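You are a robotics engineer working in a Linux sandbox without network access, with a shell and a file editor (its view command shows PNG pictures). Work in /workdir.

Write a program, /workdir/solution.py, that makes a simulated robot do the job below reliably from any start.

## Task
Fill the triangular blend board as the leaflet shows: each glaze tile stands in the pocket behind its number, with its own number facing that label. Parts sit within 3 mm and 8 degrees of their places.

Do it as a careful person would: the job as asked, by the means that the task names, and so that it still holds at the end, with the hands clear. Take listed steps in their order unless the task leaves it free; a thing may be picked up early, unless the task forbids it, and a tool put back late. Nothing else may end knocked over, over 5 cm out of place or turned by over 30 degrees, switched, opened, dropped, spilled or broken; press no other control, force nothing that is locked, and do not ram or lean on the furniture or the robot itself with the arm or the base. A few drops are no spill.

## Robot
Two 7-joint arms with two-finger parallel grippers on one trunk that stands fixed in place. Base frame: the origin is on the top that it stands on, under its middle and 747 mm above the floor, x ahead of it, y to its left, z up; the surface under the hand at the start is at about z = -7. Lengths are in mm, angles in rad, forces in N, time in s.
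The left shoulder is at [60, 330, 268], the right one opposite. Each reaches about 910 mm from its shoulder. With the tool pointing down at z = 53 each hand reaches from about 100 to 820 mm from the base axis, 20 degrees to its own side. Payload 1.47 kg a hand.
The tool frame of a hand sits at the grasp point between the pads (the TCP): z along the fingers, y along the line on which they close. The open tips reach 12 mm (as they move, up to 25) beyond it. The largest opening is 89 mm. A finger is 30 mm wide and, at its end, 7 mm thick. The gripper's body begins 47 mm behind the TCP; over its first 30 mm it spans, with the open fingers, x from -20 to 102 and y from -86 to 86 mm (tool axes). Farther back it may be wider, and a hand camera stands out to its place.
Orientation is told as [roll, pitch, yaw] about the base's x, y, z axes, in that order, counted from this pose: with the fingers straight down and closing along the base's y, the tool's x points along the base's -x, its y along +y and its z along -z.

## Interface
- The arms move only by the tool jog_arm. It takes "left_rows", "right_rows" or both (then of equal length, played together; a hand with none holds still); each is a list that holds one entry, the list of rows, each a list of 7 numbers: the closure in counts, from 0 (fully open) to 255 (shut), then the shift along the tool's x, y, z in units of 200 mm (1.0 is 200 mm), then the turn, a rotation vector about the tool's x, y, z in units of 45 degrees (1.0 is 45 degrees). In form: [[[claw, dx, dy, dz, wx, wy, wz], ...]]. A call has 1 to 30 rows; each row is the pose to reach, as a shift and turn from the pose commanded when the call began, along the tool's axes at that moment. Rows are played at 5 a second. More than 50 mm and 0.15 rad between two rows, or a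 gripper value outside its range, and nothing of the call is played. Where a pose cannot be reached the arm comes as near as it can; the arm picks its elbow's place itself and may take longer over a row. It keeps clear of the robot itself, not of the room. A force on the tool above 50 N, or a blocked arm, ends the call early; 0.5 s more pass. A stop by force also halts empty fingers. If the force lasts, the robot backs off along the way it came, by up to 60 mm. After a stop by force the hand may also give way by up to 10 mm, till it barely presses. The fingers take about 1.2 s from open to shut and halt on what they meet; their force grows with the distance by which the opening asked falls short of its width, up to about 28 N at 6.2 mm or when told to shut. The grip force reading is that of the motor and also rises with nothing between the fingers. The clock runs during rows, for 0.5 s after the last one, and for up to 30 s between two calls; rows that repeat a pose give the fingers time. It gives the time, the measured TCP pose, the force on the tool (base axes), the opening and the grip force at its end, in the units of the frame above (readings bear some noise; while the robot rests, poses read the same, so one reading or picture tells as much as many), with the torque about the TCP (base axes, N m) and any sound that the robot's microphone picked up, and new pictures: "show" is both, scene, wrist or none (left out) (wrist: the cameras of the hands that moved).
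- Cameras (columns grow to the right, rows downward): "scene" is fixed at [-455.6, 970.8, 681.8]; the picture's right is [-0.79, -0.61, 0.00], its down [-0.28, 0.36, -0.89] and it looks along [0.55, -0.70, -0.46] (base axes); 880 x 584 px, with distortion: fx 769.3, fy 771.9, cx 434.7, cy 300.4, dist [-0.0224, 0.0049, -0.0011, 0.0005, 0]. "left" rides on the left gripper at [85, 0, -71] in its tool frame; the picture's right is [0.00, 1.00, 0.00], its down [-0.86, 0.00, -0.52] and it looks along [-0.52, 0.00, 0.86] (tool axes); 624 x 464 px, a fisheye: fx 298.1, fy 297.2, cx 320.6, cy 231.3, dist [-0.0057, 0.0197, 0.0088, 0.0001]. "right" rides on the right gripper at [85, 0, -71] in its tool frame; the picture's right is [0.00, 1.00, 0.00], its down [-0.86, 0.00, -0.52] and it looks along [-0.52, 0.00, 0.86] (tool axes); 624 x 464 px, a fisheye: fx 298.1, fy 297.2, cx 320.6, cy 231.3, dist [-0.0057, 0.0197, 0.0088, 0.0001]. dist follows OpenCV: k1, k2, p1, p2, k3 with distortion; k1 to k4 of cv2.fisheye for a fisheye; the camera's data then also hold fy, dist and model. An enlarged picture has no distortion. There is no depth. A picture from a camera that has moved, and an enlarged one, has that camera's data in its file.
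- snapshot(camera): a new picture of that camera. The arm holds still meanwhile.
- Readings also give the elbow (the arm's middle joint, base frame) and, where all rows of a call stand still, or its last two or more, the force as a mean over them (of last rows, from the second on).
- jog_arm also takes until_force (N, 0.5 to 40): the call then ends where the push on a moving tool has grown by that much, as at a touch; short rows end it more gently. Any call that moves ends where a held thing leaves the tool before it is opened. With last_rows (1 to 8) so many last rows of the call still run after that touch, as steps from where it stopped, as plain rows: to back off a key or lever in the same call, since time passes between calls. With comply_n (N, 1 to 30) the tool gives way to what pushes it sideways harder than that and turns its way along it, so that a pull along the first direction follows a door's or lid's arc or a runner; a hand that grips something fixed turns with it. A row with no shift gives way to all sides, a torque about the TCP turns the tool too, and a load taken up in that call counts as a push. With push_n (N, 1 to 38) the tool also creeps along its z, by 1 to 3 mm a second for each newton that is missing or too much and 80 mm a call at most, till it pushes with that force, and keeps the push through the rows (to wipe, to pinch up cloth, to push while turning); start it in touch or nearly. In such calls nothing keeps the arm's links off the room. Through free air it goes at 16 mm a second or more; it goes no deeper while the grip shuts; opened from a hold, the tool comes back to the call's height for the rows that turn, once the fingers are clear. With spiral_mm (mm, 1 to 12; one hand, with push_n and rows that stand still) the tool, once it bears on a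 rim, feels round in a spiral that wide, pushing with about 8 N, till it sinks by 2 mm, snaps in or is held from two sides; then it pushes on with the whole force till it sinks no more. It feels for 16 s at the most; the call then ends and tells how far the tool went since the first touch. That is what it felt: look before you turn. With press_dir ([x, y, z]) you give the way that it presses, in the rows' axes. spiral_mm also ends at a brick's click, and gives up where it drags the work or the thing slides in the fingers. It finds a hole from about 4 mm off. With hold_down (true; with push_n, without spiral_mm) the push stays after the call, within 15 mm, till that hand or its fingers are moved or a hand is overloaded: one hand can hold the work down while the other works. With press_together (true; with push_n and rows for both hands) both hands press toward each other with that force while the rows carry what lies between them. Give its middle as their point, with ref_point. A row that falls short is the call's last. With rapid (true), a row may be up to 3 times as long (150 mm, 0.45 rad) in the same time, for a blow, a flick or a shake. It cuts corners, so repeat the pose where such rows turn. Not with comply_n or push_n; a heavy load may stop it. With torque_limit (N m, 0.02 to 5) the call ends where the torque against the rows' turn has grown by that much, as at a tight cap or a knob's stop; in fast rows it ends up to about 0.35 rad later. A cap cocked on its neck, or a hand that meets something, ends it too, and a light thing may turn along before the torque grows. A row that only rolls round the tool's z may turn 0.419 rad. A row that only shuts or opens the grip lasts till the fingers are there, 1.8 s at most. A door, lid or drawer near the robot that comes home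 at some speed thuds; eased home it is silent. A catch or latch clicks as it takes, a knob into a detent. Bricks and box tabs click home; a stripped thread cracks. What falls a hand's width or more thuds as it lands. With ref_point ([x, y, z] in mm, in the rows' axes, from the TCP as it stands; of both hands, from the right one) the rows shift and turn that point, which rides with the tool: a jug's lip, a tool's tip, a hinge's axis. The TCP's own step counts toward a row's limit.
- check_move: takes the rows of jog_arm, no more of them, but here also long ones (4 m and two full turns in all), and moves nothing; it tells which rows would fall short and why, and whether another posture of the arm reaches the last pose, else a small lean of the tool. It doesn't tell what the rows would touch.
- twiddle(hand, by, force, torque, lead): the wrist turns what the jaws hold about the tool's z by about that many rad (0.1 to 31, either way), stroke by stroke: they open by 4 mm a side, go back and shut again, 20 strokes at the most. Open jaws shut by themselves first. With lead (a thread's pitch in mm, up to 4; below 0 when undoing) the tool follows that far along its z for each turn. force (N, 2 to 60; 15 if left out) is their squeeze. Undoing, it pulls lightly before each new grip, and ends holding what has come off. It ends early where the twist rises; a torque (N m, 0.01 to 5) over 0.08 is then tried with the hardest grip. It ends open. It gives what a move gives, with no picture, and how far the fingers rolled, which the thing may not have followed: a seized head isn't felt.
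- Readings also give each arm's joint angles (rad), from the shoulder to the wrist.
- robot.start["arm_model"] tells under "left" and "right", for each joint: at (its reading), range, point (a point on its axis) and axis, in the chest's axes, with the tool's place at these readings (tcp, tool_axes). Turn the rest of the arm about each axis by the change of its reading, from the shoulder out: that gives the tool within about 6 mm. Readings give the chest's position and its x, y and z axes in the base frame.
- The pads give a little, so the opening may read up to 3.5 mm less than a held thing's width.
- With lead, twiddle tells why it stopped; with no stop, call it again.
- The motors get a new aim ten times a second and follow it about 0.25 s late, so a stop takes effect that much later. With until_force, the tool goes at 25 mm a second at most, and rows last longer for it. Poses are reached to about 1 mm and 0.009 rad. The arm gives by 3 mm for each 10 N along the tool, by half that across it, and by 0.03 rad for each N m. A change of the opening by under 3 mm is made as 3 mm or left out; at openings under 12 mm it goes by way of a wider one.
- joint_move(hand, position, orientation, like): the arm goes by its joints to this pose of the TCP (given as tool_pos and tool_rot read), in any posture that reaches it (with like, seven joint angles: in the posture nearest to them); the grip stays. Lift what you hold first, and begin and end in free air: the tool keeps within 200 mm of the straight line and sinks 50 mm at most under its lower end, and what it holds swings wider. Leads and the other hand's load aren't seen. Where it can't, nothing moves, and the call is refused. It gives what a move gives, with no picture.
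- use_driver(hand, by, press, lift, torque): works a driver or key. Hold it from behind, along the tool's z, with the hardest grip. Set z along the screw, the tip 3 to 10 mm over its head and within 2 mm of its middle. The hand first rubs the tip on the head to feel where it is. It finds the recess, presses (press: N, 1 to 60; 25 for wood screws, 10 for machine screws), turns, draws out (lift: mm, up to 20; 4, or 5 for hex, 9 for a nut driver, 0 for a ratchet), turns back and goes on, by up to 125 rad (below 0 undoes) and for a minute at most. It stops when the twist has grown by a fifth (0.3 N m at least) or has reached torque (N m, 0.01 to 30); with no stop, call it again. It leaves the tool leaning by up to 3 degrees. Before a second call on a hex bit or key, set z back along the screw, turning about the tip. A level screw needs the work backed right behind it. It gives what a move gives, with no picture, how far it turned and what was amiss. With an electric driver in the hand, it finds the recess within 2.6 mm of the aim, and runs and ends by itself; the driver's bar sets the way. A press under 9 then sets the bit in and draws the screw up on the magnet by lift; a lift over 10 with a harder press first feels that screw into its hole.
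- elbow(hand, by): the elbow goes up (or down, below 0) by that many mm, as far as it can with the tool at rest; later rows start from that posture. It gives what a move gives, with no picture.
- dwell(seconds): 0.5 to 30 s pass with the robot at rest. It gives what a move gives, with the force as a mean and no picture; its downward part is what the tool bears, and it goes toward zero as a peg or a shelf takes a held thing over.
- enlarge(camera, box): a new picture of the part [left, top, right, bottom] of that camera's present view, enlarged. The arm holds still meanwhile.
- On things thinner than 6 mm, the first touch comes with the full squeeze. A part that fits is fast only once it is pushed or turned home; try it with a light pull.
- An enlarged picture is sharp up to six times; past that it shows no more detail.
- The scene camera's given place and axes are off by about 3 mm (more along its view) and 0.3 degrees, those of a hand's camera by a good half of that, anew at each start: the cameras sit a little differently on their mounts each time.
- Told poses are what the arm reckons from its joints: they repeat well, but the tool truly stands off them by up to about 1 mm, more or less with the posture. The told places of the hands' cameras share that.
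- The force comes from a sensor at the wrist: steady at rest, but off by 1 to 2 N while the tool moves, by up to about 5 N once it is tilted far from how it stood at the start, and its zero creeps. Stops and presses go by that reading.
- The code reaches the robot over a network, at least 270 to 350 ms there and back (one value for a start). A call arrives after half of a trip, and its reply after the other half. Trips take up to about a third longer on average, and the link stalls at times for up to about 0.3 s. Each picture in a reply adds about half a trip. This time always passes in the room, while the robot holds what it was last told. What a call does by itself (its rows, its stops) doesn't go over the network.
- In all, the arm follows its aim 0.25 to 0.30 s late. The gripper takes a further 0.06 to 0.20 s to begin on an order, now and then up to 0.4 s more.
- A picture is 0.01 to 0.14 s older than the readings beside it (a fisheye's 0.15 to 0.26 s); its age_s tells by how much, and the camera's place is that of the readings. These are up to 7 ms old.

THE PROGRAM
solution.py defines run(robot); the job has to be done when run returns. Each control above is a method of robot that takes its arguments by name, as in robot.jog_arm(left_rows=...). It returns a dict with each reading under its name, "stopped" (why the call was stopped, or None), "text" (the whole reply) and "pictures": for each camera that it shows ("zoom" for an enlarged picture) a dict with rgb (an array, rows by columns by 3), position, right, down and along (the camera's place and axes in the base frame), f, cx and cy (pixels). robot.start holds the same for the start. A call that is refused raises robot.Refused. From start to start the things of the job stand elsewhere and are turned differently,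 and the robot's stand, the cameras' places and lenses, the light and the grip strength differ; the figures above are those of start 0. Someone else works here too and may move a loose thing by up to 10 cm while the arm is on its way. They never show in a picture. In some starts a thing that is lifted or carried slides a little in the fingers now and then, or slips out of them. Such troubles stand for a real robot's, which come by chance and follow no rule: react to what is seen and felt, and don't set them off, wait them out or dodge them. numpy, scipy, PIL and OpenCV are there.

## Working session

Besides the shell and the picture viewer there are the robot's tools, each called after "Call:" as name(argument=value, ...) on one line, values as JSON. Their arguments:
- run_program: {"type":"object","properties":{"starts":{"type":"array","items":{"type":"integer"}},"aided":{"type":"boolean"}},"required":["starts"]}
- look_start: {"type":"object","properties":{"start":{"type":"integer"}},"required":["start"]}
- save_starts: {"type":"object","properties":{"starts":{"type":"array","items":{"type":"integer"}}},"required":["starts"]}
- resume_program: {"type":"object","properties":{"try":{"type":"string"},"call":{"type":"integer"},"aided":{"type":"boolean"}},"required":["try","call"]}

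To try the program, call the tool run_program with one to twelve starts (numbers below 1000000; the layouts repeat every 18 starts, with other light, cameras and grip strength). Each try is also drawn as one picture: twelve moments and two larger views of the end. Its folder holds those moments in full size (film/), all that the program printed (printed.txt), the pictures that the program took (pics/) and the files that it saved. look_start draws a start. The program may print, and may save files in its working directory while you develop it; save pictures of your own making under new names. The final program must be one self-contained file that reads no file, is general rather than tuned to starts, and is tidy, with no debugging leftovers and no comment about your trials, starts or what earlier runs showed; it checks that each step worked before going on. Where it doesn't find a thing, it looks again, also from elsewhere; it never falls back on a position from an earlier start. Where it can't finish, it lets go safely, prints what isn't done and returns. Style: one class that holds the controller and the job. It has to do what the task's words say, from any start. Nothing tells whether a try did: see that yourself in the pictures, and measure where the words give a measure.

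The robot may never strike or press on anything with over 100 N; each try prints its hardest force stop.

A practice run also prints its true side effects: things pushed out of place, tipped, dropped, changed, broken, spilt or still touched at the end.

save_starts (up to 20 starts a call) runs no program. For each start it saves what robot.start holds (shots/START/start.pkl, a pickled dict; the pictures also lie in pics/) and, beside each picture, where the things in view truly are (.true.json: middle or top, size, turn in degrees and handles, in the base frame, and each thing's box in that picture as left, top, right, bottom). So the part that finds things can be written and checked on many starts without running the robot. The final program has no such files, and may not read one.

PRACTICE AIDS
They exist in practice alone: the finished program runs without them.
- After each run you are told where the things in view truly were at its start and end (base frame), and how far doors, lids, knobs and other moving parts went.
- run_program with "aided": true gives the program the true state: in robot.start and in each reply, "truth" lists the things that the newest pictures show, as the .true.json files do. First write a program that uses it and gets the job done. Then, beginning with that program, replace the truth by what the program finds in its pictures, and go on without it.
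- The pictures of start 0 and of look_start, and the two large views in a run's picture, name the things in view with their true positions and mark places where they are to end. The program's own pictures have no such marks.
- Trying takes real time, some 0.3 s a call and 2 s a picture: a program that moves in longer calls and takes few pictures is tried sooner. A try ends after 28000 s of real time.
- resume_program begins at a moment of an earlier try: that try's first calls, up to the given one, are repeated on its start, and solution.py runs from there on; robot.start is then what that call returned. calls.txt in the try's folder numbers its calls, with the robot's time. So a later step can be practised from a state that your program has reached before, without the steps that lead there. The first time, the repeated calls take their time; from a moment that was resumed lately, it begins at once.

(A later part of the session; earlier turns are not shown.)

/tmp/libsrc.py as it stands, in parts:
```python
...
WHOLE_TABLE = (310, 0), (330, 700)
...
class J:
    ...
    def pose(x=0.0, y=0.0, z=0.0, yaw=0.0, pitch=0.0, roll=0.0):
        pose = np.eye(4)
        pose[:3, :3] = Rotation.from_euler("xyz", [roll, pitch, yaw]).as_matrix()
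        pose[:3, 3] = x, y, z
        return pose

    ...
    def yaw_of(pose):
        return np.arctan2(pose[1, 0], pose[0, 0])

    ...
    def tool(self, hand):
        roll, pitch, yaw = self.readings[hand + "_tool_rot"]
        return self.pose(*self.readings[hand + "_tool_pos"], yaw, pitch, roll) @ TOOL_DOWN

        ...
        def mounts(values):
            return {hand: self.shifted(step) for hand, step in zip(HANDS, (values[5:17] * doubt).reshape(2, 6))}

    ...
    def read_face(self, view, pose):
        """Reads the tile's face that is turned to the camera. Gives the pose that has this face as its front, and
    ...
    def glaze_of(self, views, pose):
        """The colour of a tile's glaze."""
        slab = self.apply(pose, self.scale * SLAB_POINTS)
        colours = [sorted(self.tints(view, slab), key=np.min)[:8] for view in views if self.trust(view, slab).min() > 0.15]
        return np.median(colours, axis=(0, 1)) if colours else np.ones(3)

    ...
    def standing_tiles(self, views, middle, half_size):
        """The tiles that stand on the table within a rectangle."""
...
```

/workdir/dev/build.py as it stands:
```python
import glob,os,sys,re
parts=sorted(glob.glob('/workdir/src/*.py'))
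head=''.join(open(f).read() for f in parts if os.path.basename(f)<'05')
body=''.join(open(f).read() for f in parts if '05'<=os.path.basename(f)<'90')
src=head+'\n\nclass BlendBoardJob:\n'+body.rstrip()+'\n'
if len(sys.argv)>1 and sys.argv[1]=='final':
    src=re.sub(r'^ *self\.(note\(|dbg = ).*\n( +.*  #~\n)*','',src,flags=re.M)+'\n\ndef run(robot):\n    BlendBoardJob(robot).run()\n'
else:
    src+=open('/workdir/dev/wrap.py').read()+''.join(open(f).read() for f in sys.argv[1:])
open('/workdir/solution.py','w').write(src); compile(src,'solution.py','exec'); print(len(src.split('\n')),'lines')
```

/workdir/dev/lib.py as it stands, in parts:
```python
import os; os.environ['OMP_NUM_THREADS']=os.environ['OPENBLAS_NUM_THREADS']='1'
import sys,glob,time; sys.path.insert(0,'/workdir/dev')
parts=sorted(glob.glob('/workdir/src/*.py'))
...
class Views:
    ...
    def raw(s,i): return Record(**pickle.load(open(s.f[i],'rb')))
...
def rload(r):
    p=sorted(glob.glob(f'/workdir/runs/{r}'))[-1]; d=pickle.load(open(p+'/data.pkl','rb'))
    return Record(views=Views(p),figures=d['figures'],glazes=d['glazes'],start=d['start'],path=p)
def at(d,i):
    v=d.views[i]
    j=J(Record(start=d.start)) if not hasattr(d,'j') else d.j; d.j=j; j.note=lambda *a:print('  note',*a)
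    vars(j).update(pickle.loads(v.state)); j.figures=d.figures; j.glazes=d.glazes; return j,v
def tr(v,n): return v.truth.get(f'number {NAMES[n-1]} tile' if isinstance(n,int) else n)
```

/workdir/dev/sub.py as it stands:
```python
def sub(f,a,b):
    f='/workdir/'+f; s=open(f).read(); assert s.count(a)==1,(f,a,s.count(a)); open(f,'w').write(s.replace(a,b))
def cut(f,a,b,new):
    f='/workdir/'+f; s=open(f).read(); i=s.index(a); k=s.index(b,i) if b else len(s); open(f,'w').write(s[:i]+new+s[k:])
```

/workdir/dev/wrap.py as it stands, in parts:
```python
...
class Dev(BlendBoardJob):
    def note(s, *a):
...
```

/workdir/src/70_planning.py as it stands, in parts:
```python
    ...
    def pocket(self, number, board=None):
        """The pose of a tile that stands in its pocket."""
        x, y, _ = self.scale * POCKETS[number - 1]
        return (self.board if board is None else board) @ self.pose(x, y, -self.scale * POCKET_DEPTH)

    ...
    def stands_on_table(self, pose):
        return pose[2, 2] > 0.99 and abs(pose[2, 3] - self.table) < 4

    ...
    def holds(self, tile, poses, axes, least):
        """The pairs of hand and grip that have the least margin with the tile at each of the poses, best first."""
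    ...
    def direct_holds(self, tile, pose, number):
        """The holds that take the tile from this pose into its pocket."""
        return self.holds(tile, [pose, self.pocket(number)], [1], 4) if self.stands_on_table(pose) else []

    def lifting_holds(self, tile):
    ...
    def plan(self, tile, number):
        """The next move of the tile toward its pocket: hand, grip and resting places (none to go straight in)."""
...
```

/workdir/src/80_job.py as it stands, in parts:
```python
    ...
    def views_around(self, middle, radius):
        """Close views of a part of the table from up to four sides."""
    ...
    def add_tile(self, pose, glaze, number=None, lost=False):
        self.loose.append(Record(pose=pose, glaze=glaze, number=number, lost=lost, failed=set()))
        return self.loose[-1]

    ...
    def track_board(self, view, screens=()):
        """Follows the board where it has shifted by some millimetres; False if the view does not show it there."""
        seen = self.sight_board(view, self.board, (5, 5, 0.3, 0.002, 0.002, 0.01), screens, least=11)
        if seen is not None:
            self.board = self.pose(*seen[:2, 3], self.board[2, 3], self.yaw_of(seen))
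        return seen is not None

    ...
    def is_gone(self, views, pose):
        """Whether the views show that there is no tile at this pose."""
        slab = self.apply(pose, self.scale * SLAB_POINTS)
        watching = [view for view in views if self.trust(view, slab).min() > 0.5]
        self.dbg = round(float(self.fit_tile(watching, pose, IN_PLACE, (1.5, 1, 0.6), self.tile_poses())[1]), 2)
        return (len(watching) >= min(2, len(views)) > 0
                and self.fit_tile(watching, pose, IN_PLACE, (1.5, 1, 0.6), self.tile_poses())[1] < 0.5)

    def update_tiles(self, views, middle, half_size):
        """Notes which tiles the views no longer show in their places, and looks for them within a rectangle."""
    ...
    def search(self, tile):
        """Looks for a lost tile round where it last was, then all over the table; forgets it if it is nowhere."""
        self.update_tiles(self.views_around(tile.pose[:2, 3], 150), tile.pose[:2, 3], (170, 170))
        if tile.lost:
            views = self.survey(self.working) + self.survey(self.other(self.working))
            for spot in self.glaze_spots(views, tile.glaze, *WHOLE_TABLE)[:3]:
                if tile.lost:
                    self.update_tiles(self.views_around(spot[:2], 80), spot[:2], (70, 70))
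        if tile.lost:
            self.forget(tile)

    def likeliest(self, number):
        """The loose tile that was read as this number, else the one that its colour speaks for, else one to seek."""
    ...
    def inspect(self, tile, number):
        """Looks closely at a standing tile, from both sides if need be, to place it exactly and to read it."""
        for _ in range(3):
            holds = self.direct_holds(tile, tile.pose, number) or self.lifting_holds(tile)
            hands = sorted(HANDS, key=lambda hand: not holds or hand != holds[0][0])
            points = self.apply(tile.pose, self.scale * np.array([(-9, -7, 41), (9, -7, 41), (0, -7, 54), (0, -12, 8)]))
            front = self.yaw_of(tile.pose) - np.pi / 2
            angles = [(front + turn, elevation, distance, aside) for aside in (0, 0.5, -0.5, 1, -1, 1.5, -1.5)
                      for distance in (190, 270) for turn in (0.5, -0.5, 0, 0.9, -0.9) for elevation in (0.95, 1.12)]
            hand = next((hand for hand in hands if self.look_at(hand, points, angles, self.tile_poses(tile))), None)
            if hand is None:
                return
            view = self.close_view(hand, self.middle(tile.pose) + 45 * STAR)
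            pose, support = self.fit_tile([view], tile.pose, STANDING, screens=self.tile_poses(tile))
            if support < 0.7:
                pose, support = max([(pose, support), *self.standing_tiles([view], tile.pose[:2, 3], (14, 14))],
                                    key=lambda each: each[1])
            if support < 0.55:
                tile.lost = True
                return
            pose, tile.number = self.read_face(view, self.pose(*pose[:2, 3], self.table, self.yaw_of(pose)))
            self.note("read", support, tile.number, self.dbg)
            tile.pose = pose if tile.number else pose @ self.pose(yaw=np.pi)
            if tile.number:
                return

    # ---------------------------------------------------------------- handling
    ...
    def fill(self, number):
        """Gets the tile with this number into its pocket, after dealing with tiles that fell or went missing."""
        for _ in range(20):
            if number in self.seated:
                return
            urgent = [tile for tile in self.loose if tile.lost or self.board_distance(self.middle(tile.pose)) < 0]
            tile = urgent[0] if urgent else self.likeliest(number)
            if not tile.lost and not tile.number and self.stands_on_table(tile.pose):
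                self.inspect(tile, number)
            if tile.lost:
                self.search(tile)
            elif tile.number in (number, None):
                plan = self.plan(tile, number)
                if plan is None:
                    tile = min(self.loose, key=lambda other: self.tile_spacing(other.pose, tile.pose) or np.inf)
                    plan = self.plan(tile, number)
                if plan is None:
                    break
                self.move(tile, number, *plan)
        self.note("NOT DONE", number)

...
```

```bash
cd /workdir && cat > /tmp/ed.py <<'EOF'
import sys; sys.path.insert(0,'/workdir/dev')
from sub import sub,cut
P='src/70_planning.py'; J='src/80_job.py'
sub(P,'''        return self.holds(tile, [pose, self.pocket(number)], [1], 4) if self.stands_on_table(pose) else []
''','''        holds = self.holds(tile, [pose, self.pocket(number)], [1], 4) if self.stands_on_table(pose) else []
        return [(hand, grip) for hand, grip in holds if abs(grip.lean) < 0.8]
''')
sub(J,'''            pose, tile.number = self.read_face(view, self.pose(*pose[:2, 3], self.table, self.yaw_of(pose)))
            self.note("read", support, tile.number, self.dbg)
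            tile.pose = pose if tile.number else pose @ self.pose(yaw=np.pi)
            if tile.number:
                return
''','''            tile.pose, reading = self.read_face(view, self.pose(*pose[:2, 3], self.table, self.yaw_of(pose)))
            self.note("read", support, reading, self.dbg, "not it" * (reading not in (None, number)))
            if reading and reading not in self.seated:
                tile.number, tile.glaze = reading, self.glazes[reading]
                return
            tile.pose = tile.pose @ self.pose(yaw=np.pi)
''')
sub(J,'''        for _ in range(20):
            if number in self.seated:
                return
''','''        misses = 0
        for _ in range(24):
            if number in self.seated or misses == 2:
                return
''')
sub(J,'''                self.search(tile)
''','''                self.search(tile)
                misses += tile.lost
''')
sub(J,'''        self.update_tiles(self.views_around(tile.pose[:2, 3], 150)''','''        self.note("SEARCH", tile.pose[:3, 3])
        self.update_tiles(self.views_around(tile.pose[:2, 3], 150)''')
EOF
python3 /tmp/ed.py; python3 dev/build.py
cat > /tmp/a.py <<'EOF'
import sys,re; sys.path.insert(0,'/workdir/dev')
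from lib import *
for s,n in ((9,11),(7,15)):
    d=rload(f'012_start{s}'); I=[i for i in range(len(d.views)) if d.views.raw(i).kind=='search']; V=[d.views[i] for i in I]; j,v=at(d,I[-1]); j.loose=[Record(**vars(t),lost=False) for t in j.loose if t.support>.75]
    t=j.add_tile(j.pose(170,-30),j.glazes[n],n,True); t0=time.time(); j.update_tiles(V,(160,-30),(170,170)); print(tr(v,n)['centre'],time.time()-t0,[x.lost for x in j.loose])
    h,g,pl=j.plan(t,n); print(h,g.name,pl[0][:3,3],pl[0][2,2],time.time()-t0)
    d.j=None; del d.j
    j,v=at(d,18); V=[d.views[i] for i in range(18) if d.views.raw(i).kind=='survey']
    for w in V: w.pose=w.told@j.mounts[w.hand]
    F=j.standing_tiles(V,*WHOLE_TABLE); print(len(F),F[-1][1],time.time()-t0); j.loose=[]
    for p,_ in F: j.add_tile(p,j.glaze_of(V,p))
    print([round(np.linalg.norm(j.likeliest(k).pose[:2,3]-tr(v,k)['centre'][:2])) for k in range(1,16)])
    out=[]
    for i in range(len(d.views)):
        if d.views.raw(i).kind in('aim','verify'):
            j,v=at(d,i); j.loose=[]; ok=j.track_board(v,[v.tool@j.held] if v.kind=='aim' else [])
            if v.kind=='verify': j.is_gone([v],j.pocket(v.number)); out.append(j.dbg)
            if not ok: out.append(f'NOBOARD{i}')
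    print(out)
EOF
python3 /tmp/a.py
```

```text
1448 lines
  note stray [([139.0, -86.0, 8.0], 1.07)]
[139.0, -85.0, 7.0] 2.1532866954803467 [False, False, False, False, False]
left (0, -1, np.float64(-0.75)) [180.   -30.    -1.13] 1.0 2.982581853866577
15 0.7350427350427351 9.83036208152771
[1, 2, 1, 2, 1, 2, 1, 1, 1, 1, 1, 1, 1, 1, 2]
[0.89, 0.89, 0.9, 0.9, 0.9, 0.9, 0.92, 0.92, 0.99, 0.89, 0.86, 0.92, 0.89]
  note stray [([151.0, -32.0, 28.0], 1.25)]
[151.0, -32.0, 28.0] 1.8664469718933105 [False]
right (1, -1, np.float64(0.0)) [360.   -90.    -1.21] 1.0 2.720710039138794
15 0.8143459915611815 8.986242055892944
[0, 1, 0, 1, 0, 1, 1, 1, 0, 1, 729, 731, 0, 1, 1]
[0.87, 0.89, 0.9, 0.9, 0.97, 0.9, 0.9, 0.93, 0.87, 0.89, 'NOBOARD93', 0.89, 1.0, 0.89, 0.9]
```

Call:
run_program(starts=[4,5,6,8,10,11,12,14,15,16,17,21], aided=true)

```text
start 4: the program ran to its end; ended at 2061 s after 1098 calls; force stops 0; side effects: none; picture: runs/013_start4/film.png
truly, at the start (base frame, mm): number one tile middle [338.0, 466.0, 26.0], turned -85.0 degrees; number two tile middle [135.0, -177.0, 26.0], turned -66.0 degrees; number three tile middle [378.0, 409.0, 26.0], turned -95.0 degrees; number four tile middle [174.0, 86.0, 26.0], turned -99.0 degrees; number five tile middle [319.0, 547.0, 26.0], turned -86.0 degrees; number six tile middle [503.0, 2.0, 26.0], turned -96.0 degrees; number seven tile middle [218.0, 319.0, 26.0], turned -134.0 degrees; number eight tile middle [497.0, 453.0, 26.0], turned -119.0 degrees; number nine tile middle [427.0, 475.0, 26.0], turned 29.0 degrees; number ten tile middle [206.0, -82.0, 26.0], turned -124.0 degrees; number eleven tile middle [398.0, -82.0, 27.0], turned -93.0 degrees; number twelve tile middle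 [327.0, 614.0, 26.0], turned 27.0 degrees; number thirteen tile middle [280.0, 443.0, 26.0], turned 18.0 degrees; number fourteen tile middle [330.0, -3.0, 26.0], turned -96.0 degrees; number fifteen tile middle [387.0, -24.0, 27.0], turned -87.0 degrees; blend board middle [388.0, 204.0, 12.0], turned -94.0 degrees
truly, at the end (base frame, mm): number one tile middle [489.0, 196.0, 47.0], turned -94.0 degrees; number two tile middle [441.0, 227.0, 47.0], turned -94.0 degrees; number three tile middle [438.0, 171.0, 47.0], turned -94.0 degrees; number four tile middle [395.0, 258.0, 47.0], turned -94.0 degrees; number five tile middle [390.0, 203.0, 48.0], turned -95.0 degrees; number six tile middle [386.0, 147.0, 48.0], turned -94.0 degrees; number seven tile middle [347.0, 291.0, 47.0], turned -94.0 degrees; number eight tile middle [343.0, 234.0, 47.0], turned -95.0 degrees; number nine tile middle [340.0, 179.0, 47.0], turned -95.0 degrees; number ten tile middle [359.0, 166.0, 41.0], turned 91.0 degrees; number eleven tile middle [301.0, 322.0, 48.0], turned -94.0 degrees; number twelve tile middle [297.0, 266.0, 47.0], turned -94.0 degrees; number thirteen tile middle [293.0, 211.0, 47.0], turned -94.0 degrees; number fourteen tile middle [289.0, 154.0, 47.0], turned -94.0 degrees; number fifteen tile middle [285.0, 99.0, 48.0], turned -95.0 degrees; blend board middle [387.0, 203.0, 12.0], turned -94.0 degrees
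RuntimeError('too much trouble')

start 5: the program ran to its end; ended at 281 s after 165 calls; force stops 0; side effects: none; picture: runs/013_start5/film.png
truly, at the start (base frame, mm): number one tile middle [276.0, 281.0, 29.0], turned 19.0 degrees; number two tile middle [186.0, -259.0, 29.0], turned 75.0 degrees; number three tile middle [354.0, 265.0, 29.0], turned -68.0 degrees; number four tile middle [108.0, -135.0, 29.0], turned -52.0 degrees; number five tile middle [319.0, 416.0, 30.0], turned -86.0 degrees; number six tile middle [397.0, -156.0, 30.0], turned -80.0 degrees; number seven tile middle [184.0, 283.0, 29.0], turned -90.0 degrees; number eight tile middle [433.0, 362.0, 29.0], turned 12.0 degrees; number nine tile middle [368.0, 333.0, 29.0], turned -92.0 degrees; number ten tile middle [317.0, -236.0, 29.0], turned -47.0 degrees; number eleven tile middle [522.0, -175.0, 30.0], turned -86.0 degrees; number twelve tile middle [150.0, 403.0, 29.0], turned -123.0 degrees; number thirteen tile middle [213.0, 429.0, 29.0], turned -116.0 degrees; number fourteen tile middle [252.0, -175.0, 29.0], turned 39.0 degrees; number fifteen tile middle [342.0, -150.0, 30.0], turned -105.0 degrees; leaflet middle [619.0, 139.0, 125.0], turned -91.0 degrees
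truly, at the end (base frame, mm): number one tile middle [452.0, 68.0, 51.0], turned -86.0 degrees; number two tile middle [186.0, -259.0, 29.0], turned 75.0 degrees; number three tile middle [354.0, 265.0, 29.0], turned -68.0 degrees; number four tile middle [108.0, -135.0, 29.0], turned -52.0 degrees; number five tile middle [319.0, 416.0, 30.0], turned -86.0 degrees; number six tile middle [397.0, -156.0, 30.0], turned -80.0 degrees; number seven tile middle [184.0, 283.0, 29.0], turned -90.0 degrees; number eight tile middle [433.0, 362.0, 29.0], turned 12.0 degrees; number nine tile middle [368.0, 333.0, 29.0], turned -92.0 degrees; number ten tile middle [317.0, -236.0, 29.0], turned -47.0 degrees; number eleven tile middle [522.0, -175.0, 30.0], turned -86.0 degrees; number twelve tile middle [150.0, 403.0, 29.0], turned -123.0 degrees; number thirteen tile middle [213.0, 429.0, 29.0], turned -116.0 degrees; number fourteen tile middle [252.0, -175.0, 29.0], turned 39.0 degrees; number fifteen tile middle [342.0, -150.0, 30.0], turned -105.0 degrees
Stopped early: the right arm cannot be moved out of the way
Not done: tiles [2, 3, 4, 5, 6, 7, 8, 9, 10, 11, 12, 13, 14, 15] are not in their pockets.

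start 6: the program ran to its end; ended at 957 s after 521 calls; force stops 0; side effects: none; picture: runs/013_start6/film.png
truly, at the start (base frame, mm): number one tile middle [331.0, 6.0, 21.0], turned -131.0 degrees; number two tile middle [245.0, -547.0, 21.0], turned -50.0 degrees; number three tile middle [389.0, -37.0, 21.0], turned -87.0 degrees; number four tile middle [171.0, -440.0, 21.0], turned -80.0 degrees; number five tile middle [151.0, -39.0, 21.0], turned -80.0 degrees; number six tile middle [491.0, -317.0, 21.0], turned -87.0 degrees; number seven tile middle [333.0, 61.0, 21.0], turned 105.0 degrees; number eight tile middle [456.0, 41.0, 21.0], turned -10.0 degrees; number nine tile middle [200.0, 79.0, 20.0], turned 47.0 degrees; number ten tile middle [446.0, -502.0, 20.0], turned -85.0 degrees; number eleven tile middle [385.0, -496.0, 21.0], turned -98.0 degrees; number twelve tile middle [271.0, 89.0, 21.0], turned -120.0 degrees; number thirteen tile middle [231.0, 148.0, 21.0], turned -85.0 degrees; number fourteen tile middle [136.0, -532.0, 21.0], turned -125.0 degrees; number fifteen tile middle [228.0, -432.0, 21.0], turned -95.0 degrees; blend board middle [353.0, -223.0, 6.0], turned -89.0 degrees
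truly, at the end (base frame, mm): number one tile middle [453.0, -222.0, 42.0], turned -89.0 degrees; number two tile middle [404.0, -195.0, 42.0], turned -89.0 degrees; number three tile middle [405.0, -251.0, 42.0], turned -89.0 degrees; number four tile middle [354.0, -168.0, 42.0], turned -89.0 degrees; number five tile middle [355.0, -224.0, 42.0], turned -90.0 degrees; number six tile middle [356.0, -280.0, 42.0], turned -89.0 degrees; number seven tile middle [305.0, -142.0, 42.0], turned -89.0 degrees; number eight tile middle [306.0, -198.0, 42.0], turned -89.0 degrees; number nine tile middle [307.0, -253.0, 41.0], turned -89.0 degrees; number ten tile middle [308.0, -309.0, 41.0], turned -89.0 degrees; number eleven tile middle [255.0, -115.0, 42.0], turned -89.0 degrees; number twelve tile middle [256.0, -170.0, 42.0], turned -89.0 degrees; number thirteen tile middle [257.0, -226.0, 42.0], turned -89.0 degrees; number fourteen tile middle [259.0, -282.0, 42.0], turned -89.0 degrees; number fifteen tile middle [260.0, -337.0, 42.0], turned -89.0 degrees; blend board middle [352.0, -224.0, 6.0], turned -89.0 degrees
All tiles stand in their pockets.

start 8: the program ran to its end; ended at 899 s after 514 calls; force stops 0; side effects: none; picture: runs/013_start8/film.png
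truly, at the start (base frame, mm): number one tile middle [380.0, 469.0, 29.0], turned 135.0 degrees; number two tile middle [289.0, -184.0, 29.0], turned -91.0 degrees; number three tile middle [475.0, 432.0, 29.0], turned -76.0 degrees; number four tile middle [165.0, 66.0, 29.0], turned -96.0 degrees; number five tile middle [195.0, 400.0, 29.0], turned 24.0 degrees; number six tile middle [409.0, 16.0, 29.0], turned -88.0 degrees; number seven tile middle [251.0, 485.0, 29.0], turned -85.0 degrees; number eight tile middle [530.0, 424.0, 29.0], turned -62.0 degrees; number nine tile middle [445.0, 495.0, 28.0], turned 79.0 degrees; number ten tile middle [260.0, -80.0, 28.0], turned -151.0 degrees; number eleven tile middle [388.0, -54.0, 29.0], turned 3.0 degrees; number twelve tile middle [181.0, 586.0, 29.0], turned -78.0 degrees; number thirteen tile middle [421.0, 564.0, 29.0], turned -129.0 degrees; number fourteen tile middle [181.0, -108.0, 29.0], turned -121.0 degrees; number fifteen tile middle [273.0, -5.0, 29.0], turned -122.0 degrees; blend board middle [385.0, 210.0, 14.0], turned -94.0 degrees
truly, at the end (base frame, mm): number one tile middle [489.0, 202.0, 51.0], turned -94.0 degrees; number two tile middle [439.0, 236.0, 51.0], turned -94.0 degrees; number three tile middle [435.0, 177.0, 51.0], turned -94.0 degrees; number four tile middle [389.0, 270.0, 52.0], turned -94.0 degrees; number five tile middle [385.0, 210.0, 52.0], turned -95.0 degrees; number six tile middle [380.0, 151.0, 52.0], turned -94.0 degrees; number seven tile middle [339.0, 302.0, 51.0], turned -94.0 degrees; number eight tile middle [335.0, 243.0, 51.0], turned -94.0 degrees; number nine tile middle [330.0, 184.0, 51.0], turned -94.0 degrees; number ten tile middle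 [325.0, 125.0, 51.0], turned -95.0 degrees; number eleven tile middle [289.0, 336.0, 52.0], turned -94.0 degrees; number twelve tile middle [285.0, 277.0, 51.0], turned -94.0 degrees; number thirteen tile middle [281.0, 218.0, 51.0], turned -94.0 degrees; number fourteen tile middle [276.0, 159.0, 52.0], turned -94.0 degrees; number fifteen tile middle [271.0, 99.0, 52.0], turned -94.0 degrees; blend board middle [381.0, 210.0, 13.0], turned -94.0 degrees
All tiles stand in their pockets.

start 10: the program ran to its end; ended at 1115 s after 598 calls; force stops 0; side effects: none; picture: runs/013_start10/film.png
truly, at the start (base frame, mm): number one tile middle [339.0, 271.0, 26.0], turned -96.0 degrees; number two tile middle [341.0, -401.0, 26.0], turned -67.0 degrees; number three tile middle [480.0, 240.0, 26.0], turned -93.0 degrees; number four tile middle [115.0, -56.0, 26.0], turned -107.0 degrees; number five tile middle [285.0, 285.0, 27.0], turned -108.0 degrees; number six tile middle [485.0, -119.0, 27.0], turned -94.0 degrees; number seven tile middle [146.0, 206.0, 26.0], turned 139.0 degrees; number eight tile middle [399.0, 274.0, 26.0], turned -77.0 degrees; number nine tile middle [360.0, 345.0, 26.0], turned -78.0 degrees; number ten tile middle [315.0, -285.0, 26.0], turned -88.0 degrees; number eleven tile middle [375.0, -227.0, 27.0], turned 121.0 degrees; number twelve tile middle [318.0, 469.0, 26.0], turned -58.0 degrees; number thirteen tile middle [389.0, 439.0, 26.0], turned -69.0 degrees; number fourteen tile middle [108.0, -213.0, 26.0], turned -104.0 degrees; number fifteen tile middle [252.0, -193.0, 27.0], turned -117.0 degrees; leaflet middle [635.0, -1.0, 129.0], turned -89.0 degrees
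truly, at the end (base frame, mm): number one tile middle [463.0, 33.0, 49.0], turned -94.0 degrees; number two tile middle [413.0, 67.0, 49.0], turned -95.0 degrees; number three tile middle [409.0, 7.0, 49.0], turned -95.0 degrees; number four tile middle [363.0, 100.0, 49.0], turned -94.0 degrees; number five tile middle [359.0, 41.0, 49.0], turned -94.0 degrees; number six tile middle [355.0, -18.0, 49.0], turned -94.0 degrees; number seven tile middle [313.0, 133.0, 49.0], turned -94.0 degrees; number eight tile middle [308.0, 74.0, 49.0], turned -95.0 degrees; number nine tile middle [304.0, 16.0, 48.0], turned -94.0 degrees; number ten tile middle [300.0, -45.0, 48.0], turned -94.0 degrees; number eleven tile middle [263.0, 167.0, 49.0], turned -95.0 degrees; number twelve tile middle [258.0, 108.0, 49.0], turned -94.0 degrees; number thirteen tile middle [254.0, 49.0, 49.0], turned -94.0 degrees; number fourteen tile middle [250.0, -10.0, 49.0], turned -94.0 degrees; number fifteen tile middle [245.0, -70.0, 49.0], turned -94.0 degrees; blend board middle [355.0, 41.0, 11.0], turned -94.0 degrees
All tiles stand in their pockets.

start 11: the program ran to its end; ended at 2742 s after 1713 calls; force stops 0; side effects: none; picture: runs/013_start11/film.png
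truly, at the start (base frame, mm): number one tile middle [318.0, 266.0, 20.0], turned -96.0 degrees; number two tile middle [179.0, -292.0, 20.0], turned -77.0 degrees; number three tile middle [378.0, 287.0, 20.0], turned -74.0 degrees; number four tile middle [213.0, -171.0, 21.0], turned -67.0 degrees; number five tile middle [193.0, 386.0, 21.0], turned -107.0 degrees; number six tile middle [391.0, -169.0, 21.0], turned -53.0 degrees; number seven tile middle [176.0, 227.0, 20.0], turned -84.0 degrees; number eight tile middle [501.0, 315.0, 20.0], turned -75.0 degrees; number nine tile middle [350.0, 340.0, 20.0], turned -134.0 degrees; number ten tile middle [344.0, -238.0, 20.0], turned -122.0 degrees; number eleven tile middle [463.0, -247.0, 21.0], turned -80.0 degrees; number twelve tile middle [139.0, 426.0, 20.0], turned -89.0 degrees; number thirteen tile middle [259.0, 290.0, 20.0], turned -89.0 degrees; number fourteen tile middle [292.0, -169.0, 21.0], turned 90.0 degrees; number fifteen tile middle [341.0, -181.0, 21.0], turned -87.0 degrees; blend board middle [378.0, 51.0, 5.0], turned -88.0 degrees
truly, at the end (base frame, mm): number one tile middle [157.0, -117.0, 7.0], turned 128.0 degrees; number two tile middle [431.0, 82.0, 42.0], turned -89.0 degrees; number three tile middle [433.0, 24.0, 42.0], turned -89.0 degrees; number four tile middle [380.0, 109.0, 43.0], turned -88.0 degrees; number five tile middle [381.0, 52.0, 43.0], turned -88.0 degrees; number six tile middle [382.0, -7.0, 43.0], turned -88.0 degrees; number seven tile middle [328.0, 137.0, 42.0], turned -88.0 degrees; number eight tile middle [329.0, 79.0, 42.0], turned -87.0 degrees; number nine tile middle [330.0, 22.0, 42.0], turned -88.0 degrees; number ten tile middle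 [333.0, -37.0, 42.0], turned -89.0 degrees; number eleven tile middle [463.0, -247.0, 21.0], turned -80.0 degrees; number twelve tile middle [150.0, 61.0, 20.0], turned 91.0 degrees; number thirteen tile middle [259.0, 290.0, 20.0], turned -89.0 degrees; number fourteen tile middle [292.0, -169.0, 21.0], turned 90.0 degrees; number fifteen tile middle [341.0, -181.0, 21.0], turned -87.0 degrees; blend board middle [378.0, 51.0, 5.0], turned -88.0 degrees
RuntimeError('too much trouble')

start 12: the program ran to its end; ended at 930 s after 521 calls; force stops 0; side effects: none; picture: runs/013_start12/film.png
truly, at the start (base frame, mm): number one tile middle [326.0, 285.0, 27.0], turned 100.0 degrees; number two tile middle [203.0, -276.0, 27.0], turned -95.0 degrees; number three tile middle [482.0, 246.0, 27.0], turned -116.0 degrees; number four tile middle [129.0, -119.0, 27.0], turned -111.0 degrees; number five tile middle [226.0, 382.0, 28.0], turned -17.0 degrees; number six tile middle [396.0, -134.0, 28.0], turned -82.0 degrees; number seven tile middle [276.0, 298.0, 27.0], turned -80.0 degrees; number eight tile middle [411.0, 314.0, 27.0], turned -112.0 degrees; number nine tile middle [429.0, 372.0, 27.0], turned -94.0 degrees; number ten tile middle [345.0, -229.0, 27.0], turned -90.0 degrees; number eleven tile middle [477.0, -213.0, 28.0], turned 24.0 degrees; number twelve tile middle [156.0, 433.0, 27.0], turned -113.0 degrees; number thirteen tile middle [382.0, 410.0, 27.0], turned -111.0 degrees; number fourteen tile middle [223.0, -211.0, 27.0], turned -71.0 degrees; number fifteen tile middle [397.0, -197.0, 28.0], turned -106.0 degrees; leaflet middle [646.0, 24.0, 129.0], turned -86.0 degrees
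truly, at the end (base frame, mm): number one tile middle [481.0, 50.0, 49.0], turned -91.0 degrees; number two tile middle [430.0, 82.0, 49.0], turned -91.0 degrees; number three tile middle [429.0, 23.0, 49.0], turned -91.0 degrees; number four tile middle [379.0, 111.0, 50.0], turned -92.0 degrees; number five tile middle [378.0, 53.0, 50.0], turned -91.0 degrees; number six tile middle [376.0, -5.0, 50.0], turned -92.0 degrees; number seven tile middle [329.0, 141.0, 49.0], turned -91.0 degrees; number eight tile middle [328.0, 83.0, 49.0], turned -91.0 degrees; number nine tile middle [326.0, 25.0, 49.0], turned -92.0 degrees; number ten tile middle [325.0, -33.0, 49.0], turned -91.0 degrees; number eleven tile middle [278.0, 172.0, 50.0], turned -91.0 degrees; number twelve tile middle [276.0, 113.0, 49.0], turned -91.0 degrees; number thirteen tile middle [276.0, 55.0, 49.0], turned -91.0 degrees; number fourteen tile middle [274.0, -4.0, 50.0], turned -91.0 degrees; number fifteen tile middle [273.0, -62.0, 50.0], turned -91.0 degrees; blend board middle [374.0, 53.0, 12.0], turned -91.0 degrees
All tiles stand in their pockets.

start 14: the program ran to its end; ended at 938 s after 528 calls; force stops 0; side effects: none; picture: runs/013_start14/film.png
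truly, at the start (base frame, mm): number one tile middle [358.0, 179.0, 25.0], turned -100.0 degrees; number two tile middle [198.0, -480.0, 25.0], turned -59.0 degrees; number three tile middle [433.0, 140.0, 25.0], turned -80.0 degrees; number four tile middle [135.0, -190.0, 26.0], turned -58.0 degrees; number five tile middle [200.0, 266.0, 26.0], turned -120.0 degrees; number six tile middle [399.0, -257.0, 26.0], turned -85.0 degrees; number seven tile middle [148.0, 114.0, 25.0], turned 82.0 degrees; number eight tile middle [475.0, 193.0, 25.0], turned -70.0 degrees; number nine tile middle [453.0, 246.0, 25.0], turned 83.0 degrees; number ten tile middle [337.0, -280.0, 25.0], turned -124.0 degrees; number eleven tile middle [486.0, -284.0, 26.0], turned -94.0 degrees; number twelve tile middle [389.0, 376.0, 25.0], turned -95.0 degrees; number thirteen tile middle [264.0, 200.0, 25.0], turned -56.0 degrees; number fourteen tile middle [216.0, -300.0, 26.0], turned -9.0 degrees; number fifteen tile middle [421.0, -312.0, 26.0], turned -76.0 degrees; leaflet middle [635.0, -34.0, 125.0], turned -90.0 degrees
truly, at the end (base frame, mm): number one tile middle [464.0, -67.0, 47.0], turned -92.0 degrees; number two tile middle [415.0, -37.0, 47.0], turned -92.0 degrees; number three tile middle [413.0, -94.0, 47.0], turned -92.0 degrees; number four tile middle [367.0, -7.0, 47.0], turned -92.0 degrees; number five tile middle [365.0, -64.0, 47.0], turned -92.0 degrees; number six tile middle [362.0, -120.0, 47.0], turned -91.0 degrees; number seven tile middle [317.0, 24.0, 47.0], turned -92.0 degrees; number eight tile middle [315.0, -34.0, 47.0], turned -92.0 degrees; number nine tile middle [313.0, -89.0, 47.0], turned -92.0 degrees; number ten tile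 middle [312.0, -147.0, 47.0], turned -92.0 degrees; number eleven tile middle [268.0, 54.0, 48.0], turned -92.0 degrees; number twelve tile middle [267.0, -3.0, 47.0], turned -92.0 degrees; number thirteen tile middle [264.0, -59.0, 47.0], turned -92.0 degrees; number fourteen tile middle [263.0, -116.0, 47.0], turned -92.0 degrees; number fifteen tile middle [261.0, -173.0, 48.0], turned -92.0 degrees; blend board middle [361.0, -63.0, 11.0], turned -92.0 degrees
All tiles stand in their pockets.

start 15: the program ran to its end; ended at 1946 s after 1082 calls; force stops 0; side effects: gb tile5 is still touched; picture: runs/013_start15/film.png
truly, at the start (base frame, mm): number one tile middle [374.0, 235.0, 27.0], turned -79.0 degrees; number two tile middle [325.0, -327.0, 26.0], turned -162.0 degrees; number three tile middle [324.0, 220.0, 27.0], turned -57.0 degrees; number four tile middle [203.0, -231.0, 27.0], turned -66.0 degrees; number five tile middle [179.0, 284.0, 27.0], turned 79.0 degrees; number six tile middle [476.0, -172.0, 27.0], turned -74.0 degrees; number seven tile middle [181.0, 151.0, 27.0], turned -2.0 degrees; number eight tile middle [491.0, 269.0, 26.0], turned -88.0 degrees; number nine tile middle [249.0, 298.0, 26.0], turned -93.0 degrees; number ten tile middle [428.0, -317.0, 26.0], turned -88.0 degrees; number eleven tile middle [486.0, -237.0, 27.0], turned -77.0 degrees; number twelve tile middle [175.0, 418.0, 27.0], turned -49.0 degrees; number thirteen tile middle [300.0, 371.0, 27.0], turned -92.0 degrees; number fourteen tile middle [202.0, -319.0, 27.0], turned -65.0 degrees; number fifteen tile middle [416.0, -213.0, 27.0], turned -46.0 degrees; blend board middle [391.0, 13.0, 11.0], turned -84.0 degrees
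truly, at the end (base frame, mm): number one tile middle [499.0, 25.0, 50.0], turned -84.0 degrees; number two tile middle [444.0, 50.0, 49.0], turned -84.0 degrees; number three tile middle [450.0, -11.0, 50.0], turned -84.0 degrees; number four tile middle [388.0, 74.0, 50.0], turned -84.0 degrees; number five tile middle [160.0, 301.0, 27.0], turned 72.0 degrees; number six tile middle [400.0, -46.0, 50.0], turned -84.0 degrees; number seven tile middle [331.0, 100.0, 50.0], turned -84.0 degrees; number eight tile middle [337.0, 38.0, 49.0], turned -84.0 degrees; number nine tile middle [344.0, -21.0, 49.0], turned -84.0 degrees; number ten tile middle [351.0, -82.0, 49.0], turned -84.0 degrees; number eleven tile middle [275.0, 124.0, 50.0], turned -84.0 degrees; number twelve tile middle [281.0, 63.0, 50.0], turned -84.0 degrees; number thirteen tile middle [288.0, 3.0, 50.0], turned -83.0 degrees; number fourteen tile middle [294.0, -58.0, 50.0], turned -84.0 degrees; number fifteen tile middle [300.0, -117.0, 50.0], turned -84.0 degrees; blend board middle [390.0, 14.0, 11.0], turned -84.0 degrees
Not done: tiles [5] are not in their pockets.

start 16: the program ran to its end; ended at 1598 s after 888 calls; force stops 0; side effects: none; picture: runs/013_start16/film.png
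truly, at the start (base frame, mm): number one tile middle [308.0, 476.0, 31.0], turned -158.0 degrees; number two tile middle [138.0, -151.0, 31.0], turned 165.0 degrees; number three tile middle [503.0, 358.0, 31.0], turned -90.0 degrees; number four tile middle [149.0, 80.0, 31.0], turned -45.0 degrees; number five tile middle [153.0, 470.0, 32.0], turned -101.0 degrees; number six tile middle [455.0, 128.0, 32.0], turned -99.0 degrees; number seven tile middle [254.0, 536.0, 31.0], turned -147.0 degrees; number eight tile middle [416.0, 495.0, 31.0], turned -104.0 degrees; number nine tile middle [373.0, 568.0, 31.0], turned -97.0 degrees; number ten tile middle [360.0, -74.0, 31.0], turned -104.0 degrees; number eleven tile middle [506.0, -6.0, 32.0], turned -89.0 degrees; number twelve tile middle [119.0, 585.0, 31.0], turned -121.0 degrees; number thirteen tile middle [266.0, 630.0, 31.0], turned 134.0 degrees; number fourteen tile middle [146.0, -47.0, 31.0], turned -91.0 degrees; number fifteen tile middle [301.0, -9.0, 32.0], turned -80.0 degrees; leaflet middle [639.0, 232.0, 138.0], turned -89.0 degrees
truly, at the end (base frame, mm): number one tile middle [472.0, 245.0, 55.0], turned -89.0 degrees; number two tile middle [417.0, 276.0, 55.0], turned -89.0 degrees; number three tile middle [417.0, 214.0, 55.0], turned -90.0 degrees; number four tile middle [361.0, 307.0, 55.0], turned -89.0 degrees; number five tile middle [362.0, 244.0, 55.0], turned -89.0 degrees; number six tile middle [465.0, 62.0, 17.0], turned 104.0 degrees; number seven tile middle [307.0, 338.0, 55.0], turned -90.0 degrees; number eight tile middle [307.0, 276.0, 55.0], turned -90.0 degrees; number nine tile middle [307.0, 212.0, 54.0], turned -90.0 degrees; number ten tile middle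 [307.0, 150.0, 54.0], turned -89.0 degrees; number eleven tile middle [251.0, 369.0, 56.0], turned -90.0 degrees; number twelve tile middle [252.0, 306.0, 55.0], turned -90.0 degrees; number thirteen tile middle [252.0, 244.0, 55.0], turned -89.0 degrees; number fourteen tile middle [253.0, 182.0, 55.0], turned -90.0 degrees; number fifteen tile middle [253.0, 119.0, 56.0], turned -90.0 degrees; blend board middle [358.0, 244.0, 15.0], turned -90.0 degrees
RuntimeError('too much trouble')

start 17: the program ran to its end; ended at 982 s after 549 calls; force stops 0; side effects: none; picture: runs/013_start17/film.png
truly, at the start (base frame, mm): number one tile middle [350.0, 225.0, 23.0], turned -127.0 degrees; number two tile middle [365.0, -369.0, 22.0], turned -120.0 degrees; number three tile middle [413.0, 164.0, 23.0], turned -74.0 degrees; number four tile middle [179.0, -276.0, 23.0], turned -83.0 degrees; number five tile middle [173.0, 297.0, 23.0], turned -92.0 degrees; number six tile middle [480.0, -222.0, 23.0], turned -78.0 degrees; number seven tile middle [212.0, 203.0, 23.0], turned -81.0 degrees; number eight tile middle [462.0, 263.0, 22.0], turned -63.0 degrees; number nine tile middle [400.0, 282.0, 22.0], turned -92.0 degrees; number ten tile middle [329.0, -307.0, 22.0], turned -80.0 degrees; number eleven tile middle [414.0, -287.0, 23.0], turned -105.0 degrees; number twelve tile middle [308.0, 398.0, 23.0], turned -68.0 degrees; number thirteen tile middle [308.0, 332.0, 23.0], turned -83.0 degrees; number fourteen tile middle [284.0, -339.0, 23.0], turned -92.0 degrees; number fifteen tile middle [265.0, -251.0, 23.0], turned -116.0 degrees; blend board middle [363.0, -32.0, 7.0], turned -90.0 degrees
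truly, at the end (base frame, mm): number one tile middle [472.0, -33.0, 45.0], turned -89.0 degrees; number two tile middle [419.0, -3.0, 45.0], turned -90.0 degrees; number three tile middle [420.0, -64.0, 45.0], turned -90.0 degrees; number four tile middle [366.0, 27.0, 46.0], turned -90.0 degrees; number five tile middle [366.0, -34.0, 46.0], turned -90.0 degrees; number six tile middle [366.0, -94.0, 46.0], turned -90.0 degrees; number seven tile middle [314.0, 56.0, 45.0], turned -90.0 degrees; number eight tile middle [314.0, -4.0, 45.0], turned -90.0 degrees; number nine tile middle [314.0, -63.0, 45.0], turned -90.0 degrees; number ten tile middle [314.0, -123.0, 45.0], turned -90.0 degrees; number eleven tile middle [260.0, 87.0, 46.0], turned -90.0 degrees; number twelve tile middle [261.0, 26.0, 45.0], turned -90.0 degrees; number thirteen tile middle [261.0, -34.0, 45.0], turned -90.0 degrees; number fourteen tile middle [261.0, -94.0, 46.0], turned -90.0 degrees; number fifteen tile middle [260.0, -154.0, 46.0], turned -90.0 degrees; blend board middle [363.0, -33.0, 7.0], turned -90.0 degrees
All tiles stand in their pockets.

start 21: the program ran to its end; ended at 1203 s after 786 calls; force stops 0; side effects: none; picture: runs/013_start21/film.png
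truly, at the start (base frame, mm): number one tile middle [385.0, 306.0, 22.0], turned -77.0 degrees; number two tile middle [350.0, -300.0, 21.0], turned -103.0 degrees; number three tile middle [320.0, 279.0, 22.0], turned -94.0 degrees; number four tile middle [161.0, -178.0, 22.0], turned -71.0 degrees; number five tile middle [165.0, 410.0, 22.0], turned 139.0 degrees; number six tile middle [410.0, -133.0, 22.0], turned -82.0 degrees; number seven tile middle [135.0, 239.0, 22.0], turned -69.0 degrees; number eight tile middle [445.0, 329.0, 21.0], turned -101.0 degrees; number nine tile middle [300.0, 360.0, 21.0], turned -91.0 degrees; number ten tile middle [477.0, -179.0, 21.0], turned -98.0 degrees; number eleven tile middle [430.0, -200.0, 22.0], turned -107.0 degrees; number twelve tile middle [101.0, 419.0, 22.0], turned -152.0 degrees; number thirteen tile middle [456.0, 442.0, 22.0], turned -102.0 degrees; number fourteen tile middle [212.0, -289.0, 22.0], turned -42.0 degrees; number fifteen tile middle [338.0, -152.0, 22.0], turned -112.0 degrees; leaflet middle [640.0, -12.0, 122.0], turned -87.0 degrees
truly, at the end (base frame, mm): number one tile middle [477.0, 68.0, 45.0], turned -89.0 degrees; number two tile middle [423.0, 98.0, 45.0], turned -88.0 degrees; number three tile middle [423.0, 36.0, 45.0], turned -89.0 degrees; number four tile middle [368.0, 127.0, 45.0], turned -89.0 degrees; number five tile middle [370.0, 66.0, 45.0], turned -89.0 degrees; number six tile middle [371.0, 5.0, 45.0], turned -89.0 degrees; number seven tile middle [314.0, 156.0, 45.0], turned -88.0 degrees; number eight tile middle [316.0, 95.0, 45.0], turned -88.0 degrees; number nine tile middle [316.0, 34.0, 44.0], turned -89.0 degrees; number ten tile middle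 [318.0, -26.0, 44.0], turned -89.0 degrees; number eleven tile middle [260.0, 186.0, 45.0], turned -88.0 degrees; number twelve tile middle [101.0, 419.0, 22.0], turned -152.0 degrees; number thirteen tile middle [152.0, 58.0, 22.0], turned -89.0 degrees; number fourteen tile middle [212.0, -289.0, 22.0], turned -42.0 degrees; number fifteen tile middle [338.0, -152.0, 22.0], turned -112.0 degrees; blend board middle [366.0, 66.0, 6.0], turned -89.0 degrees
RuntimeError('too much trouble')
```

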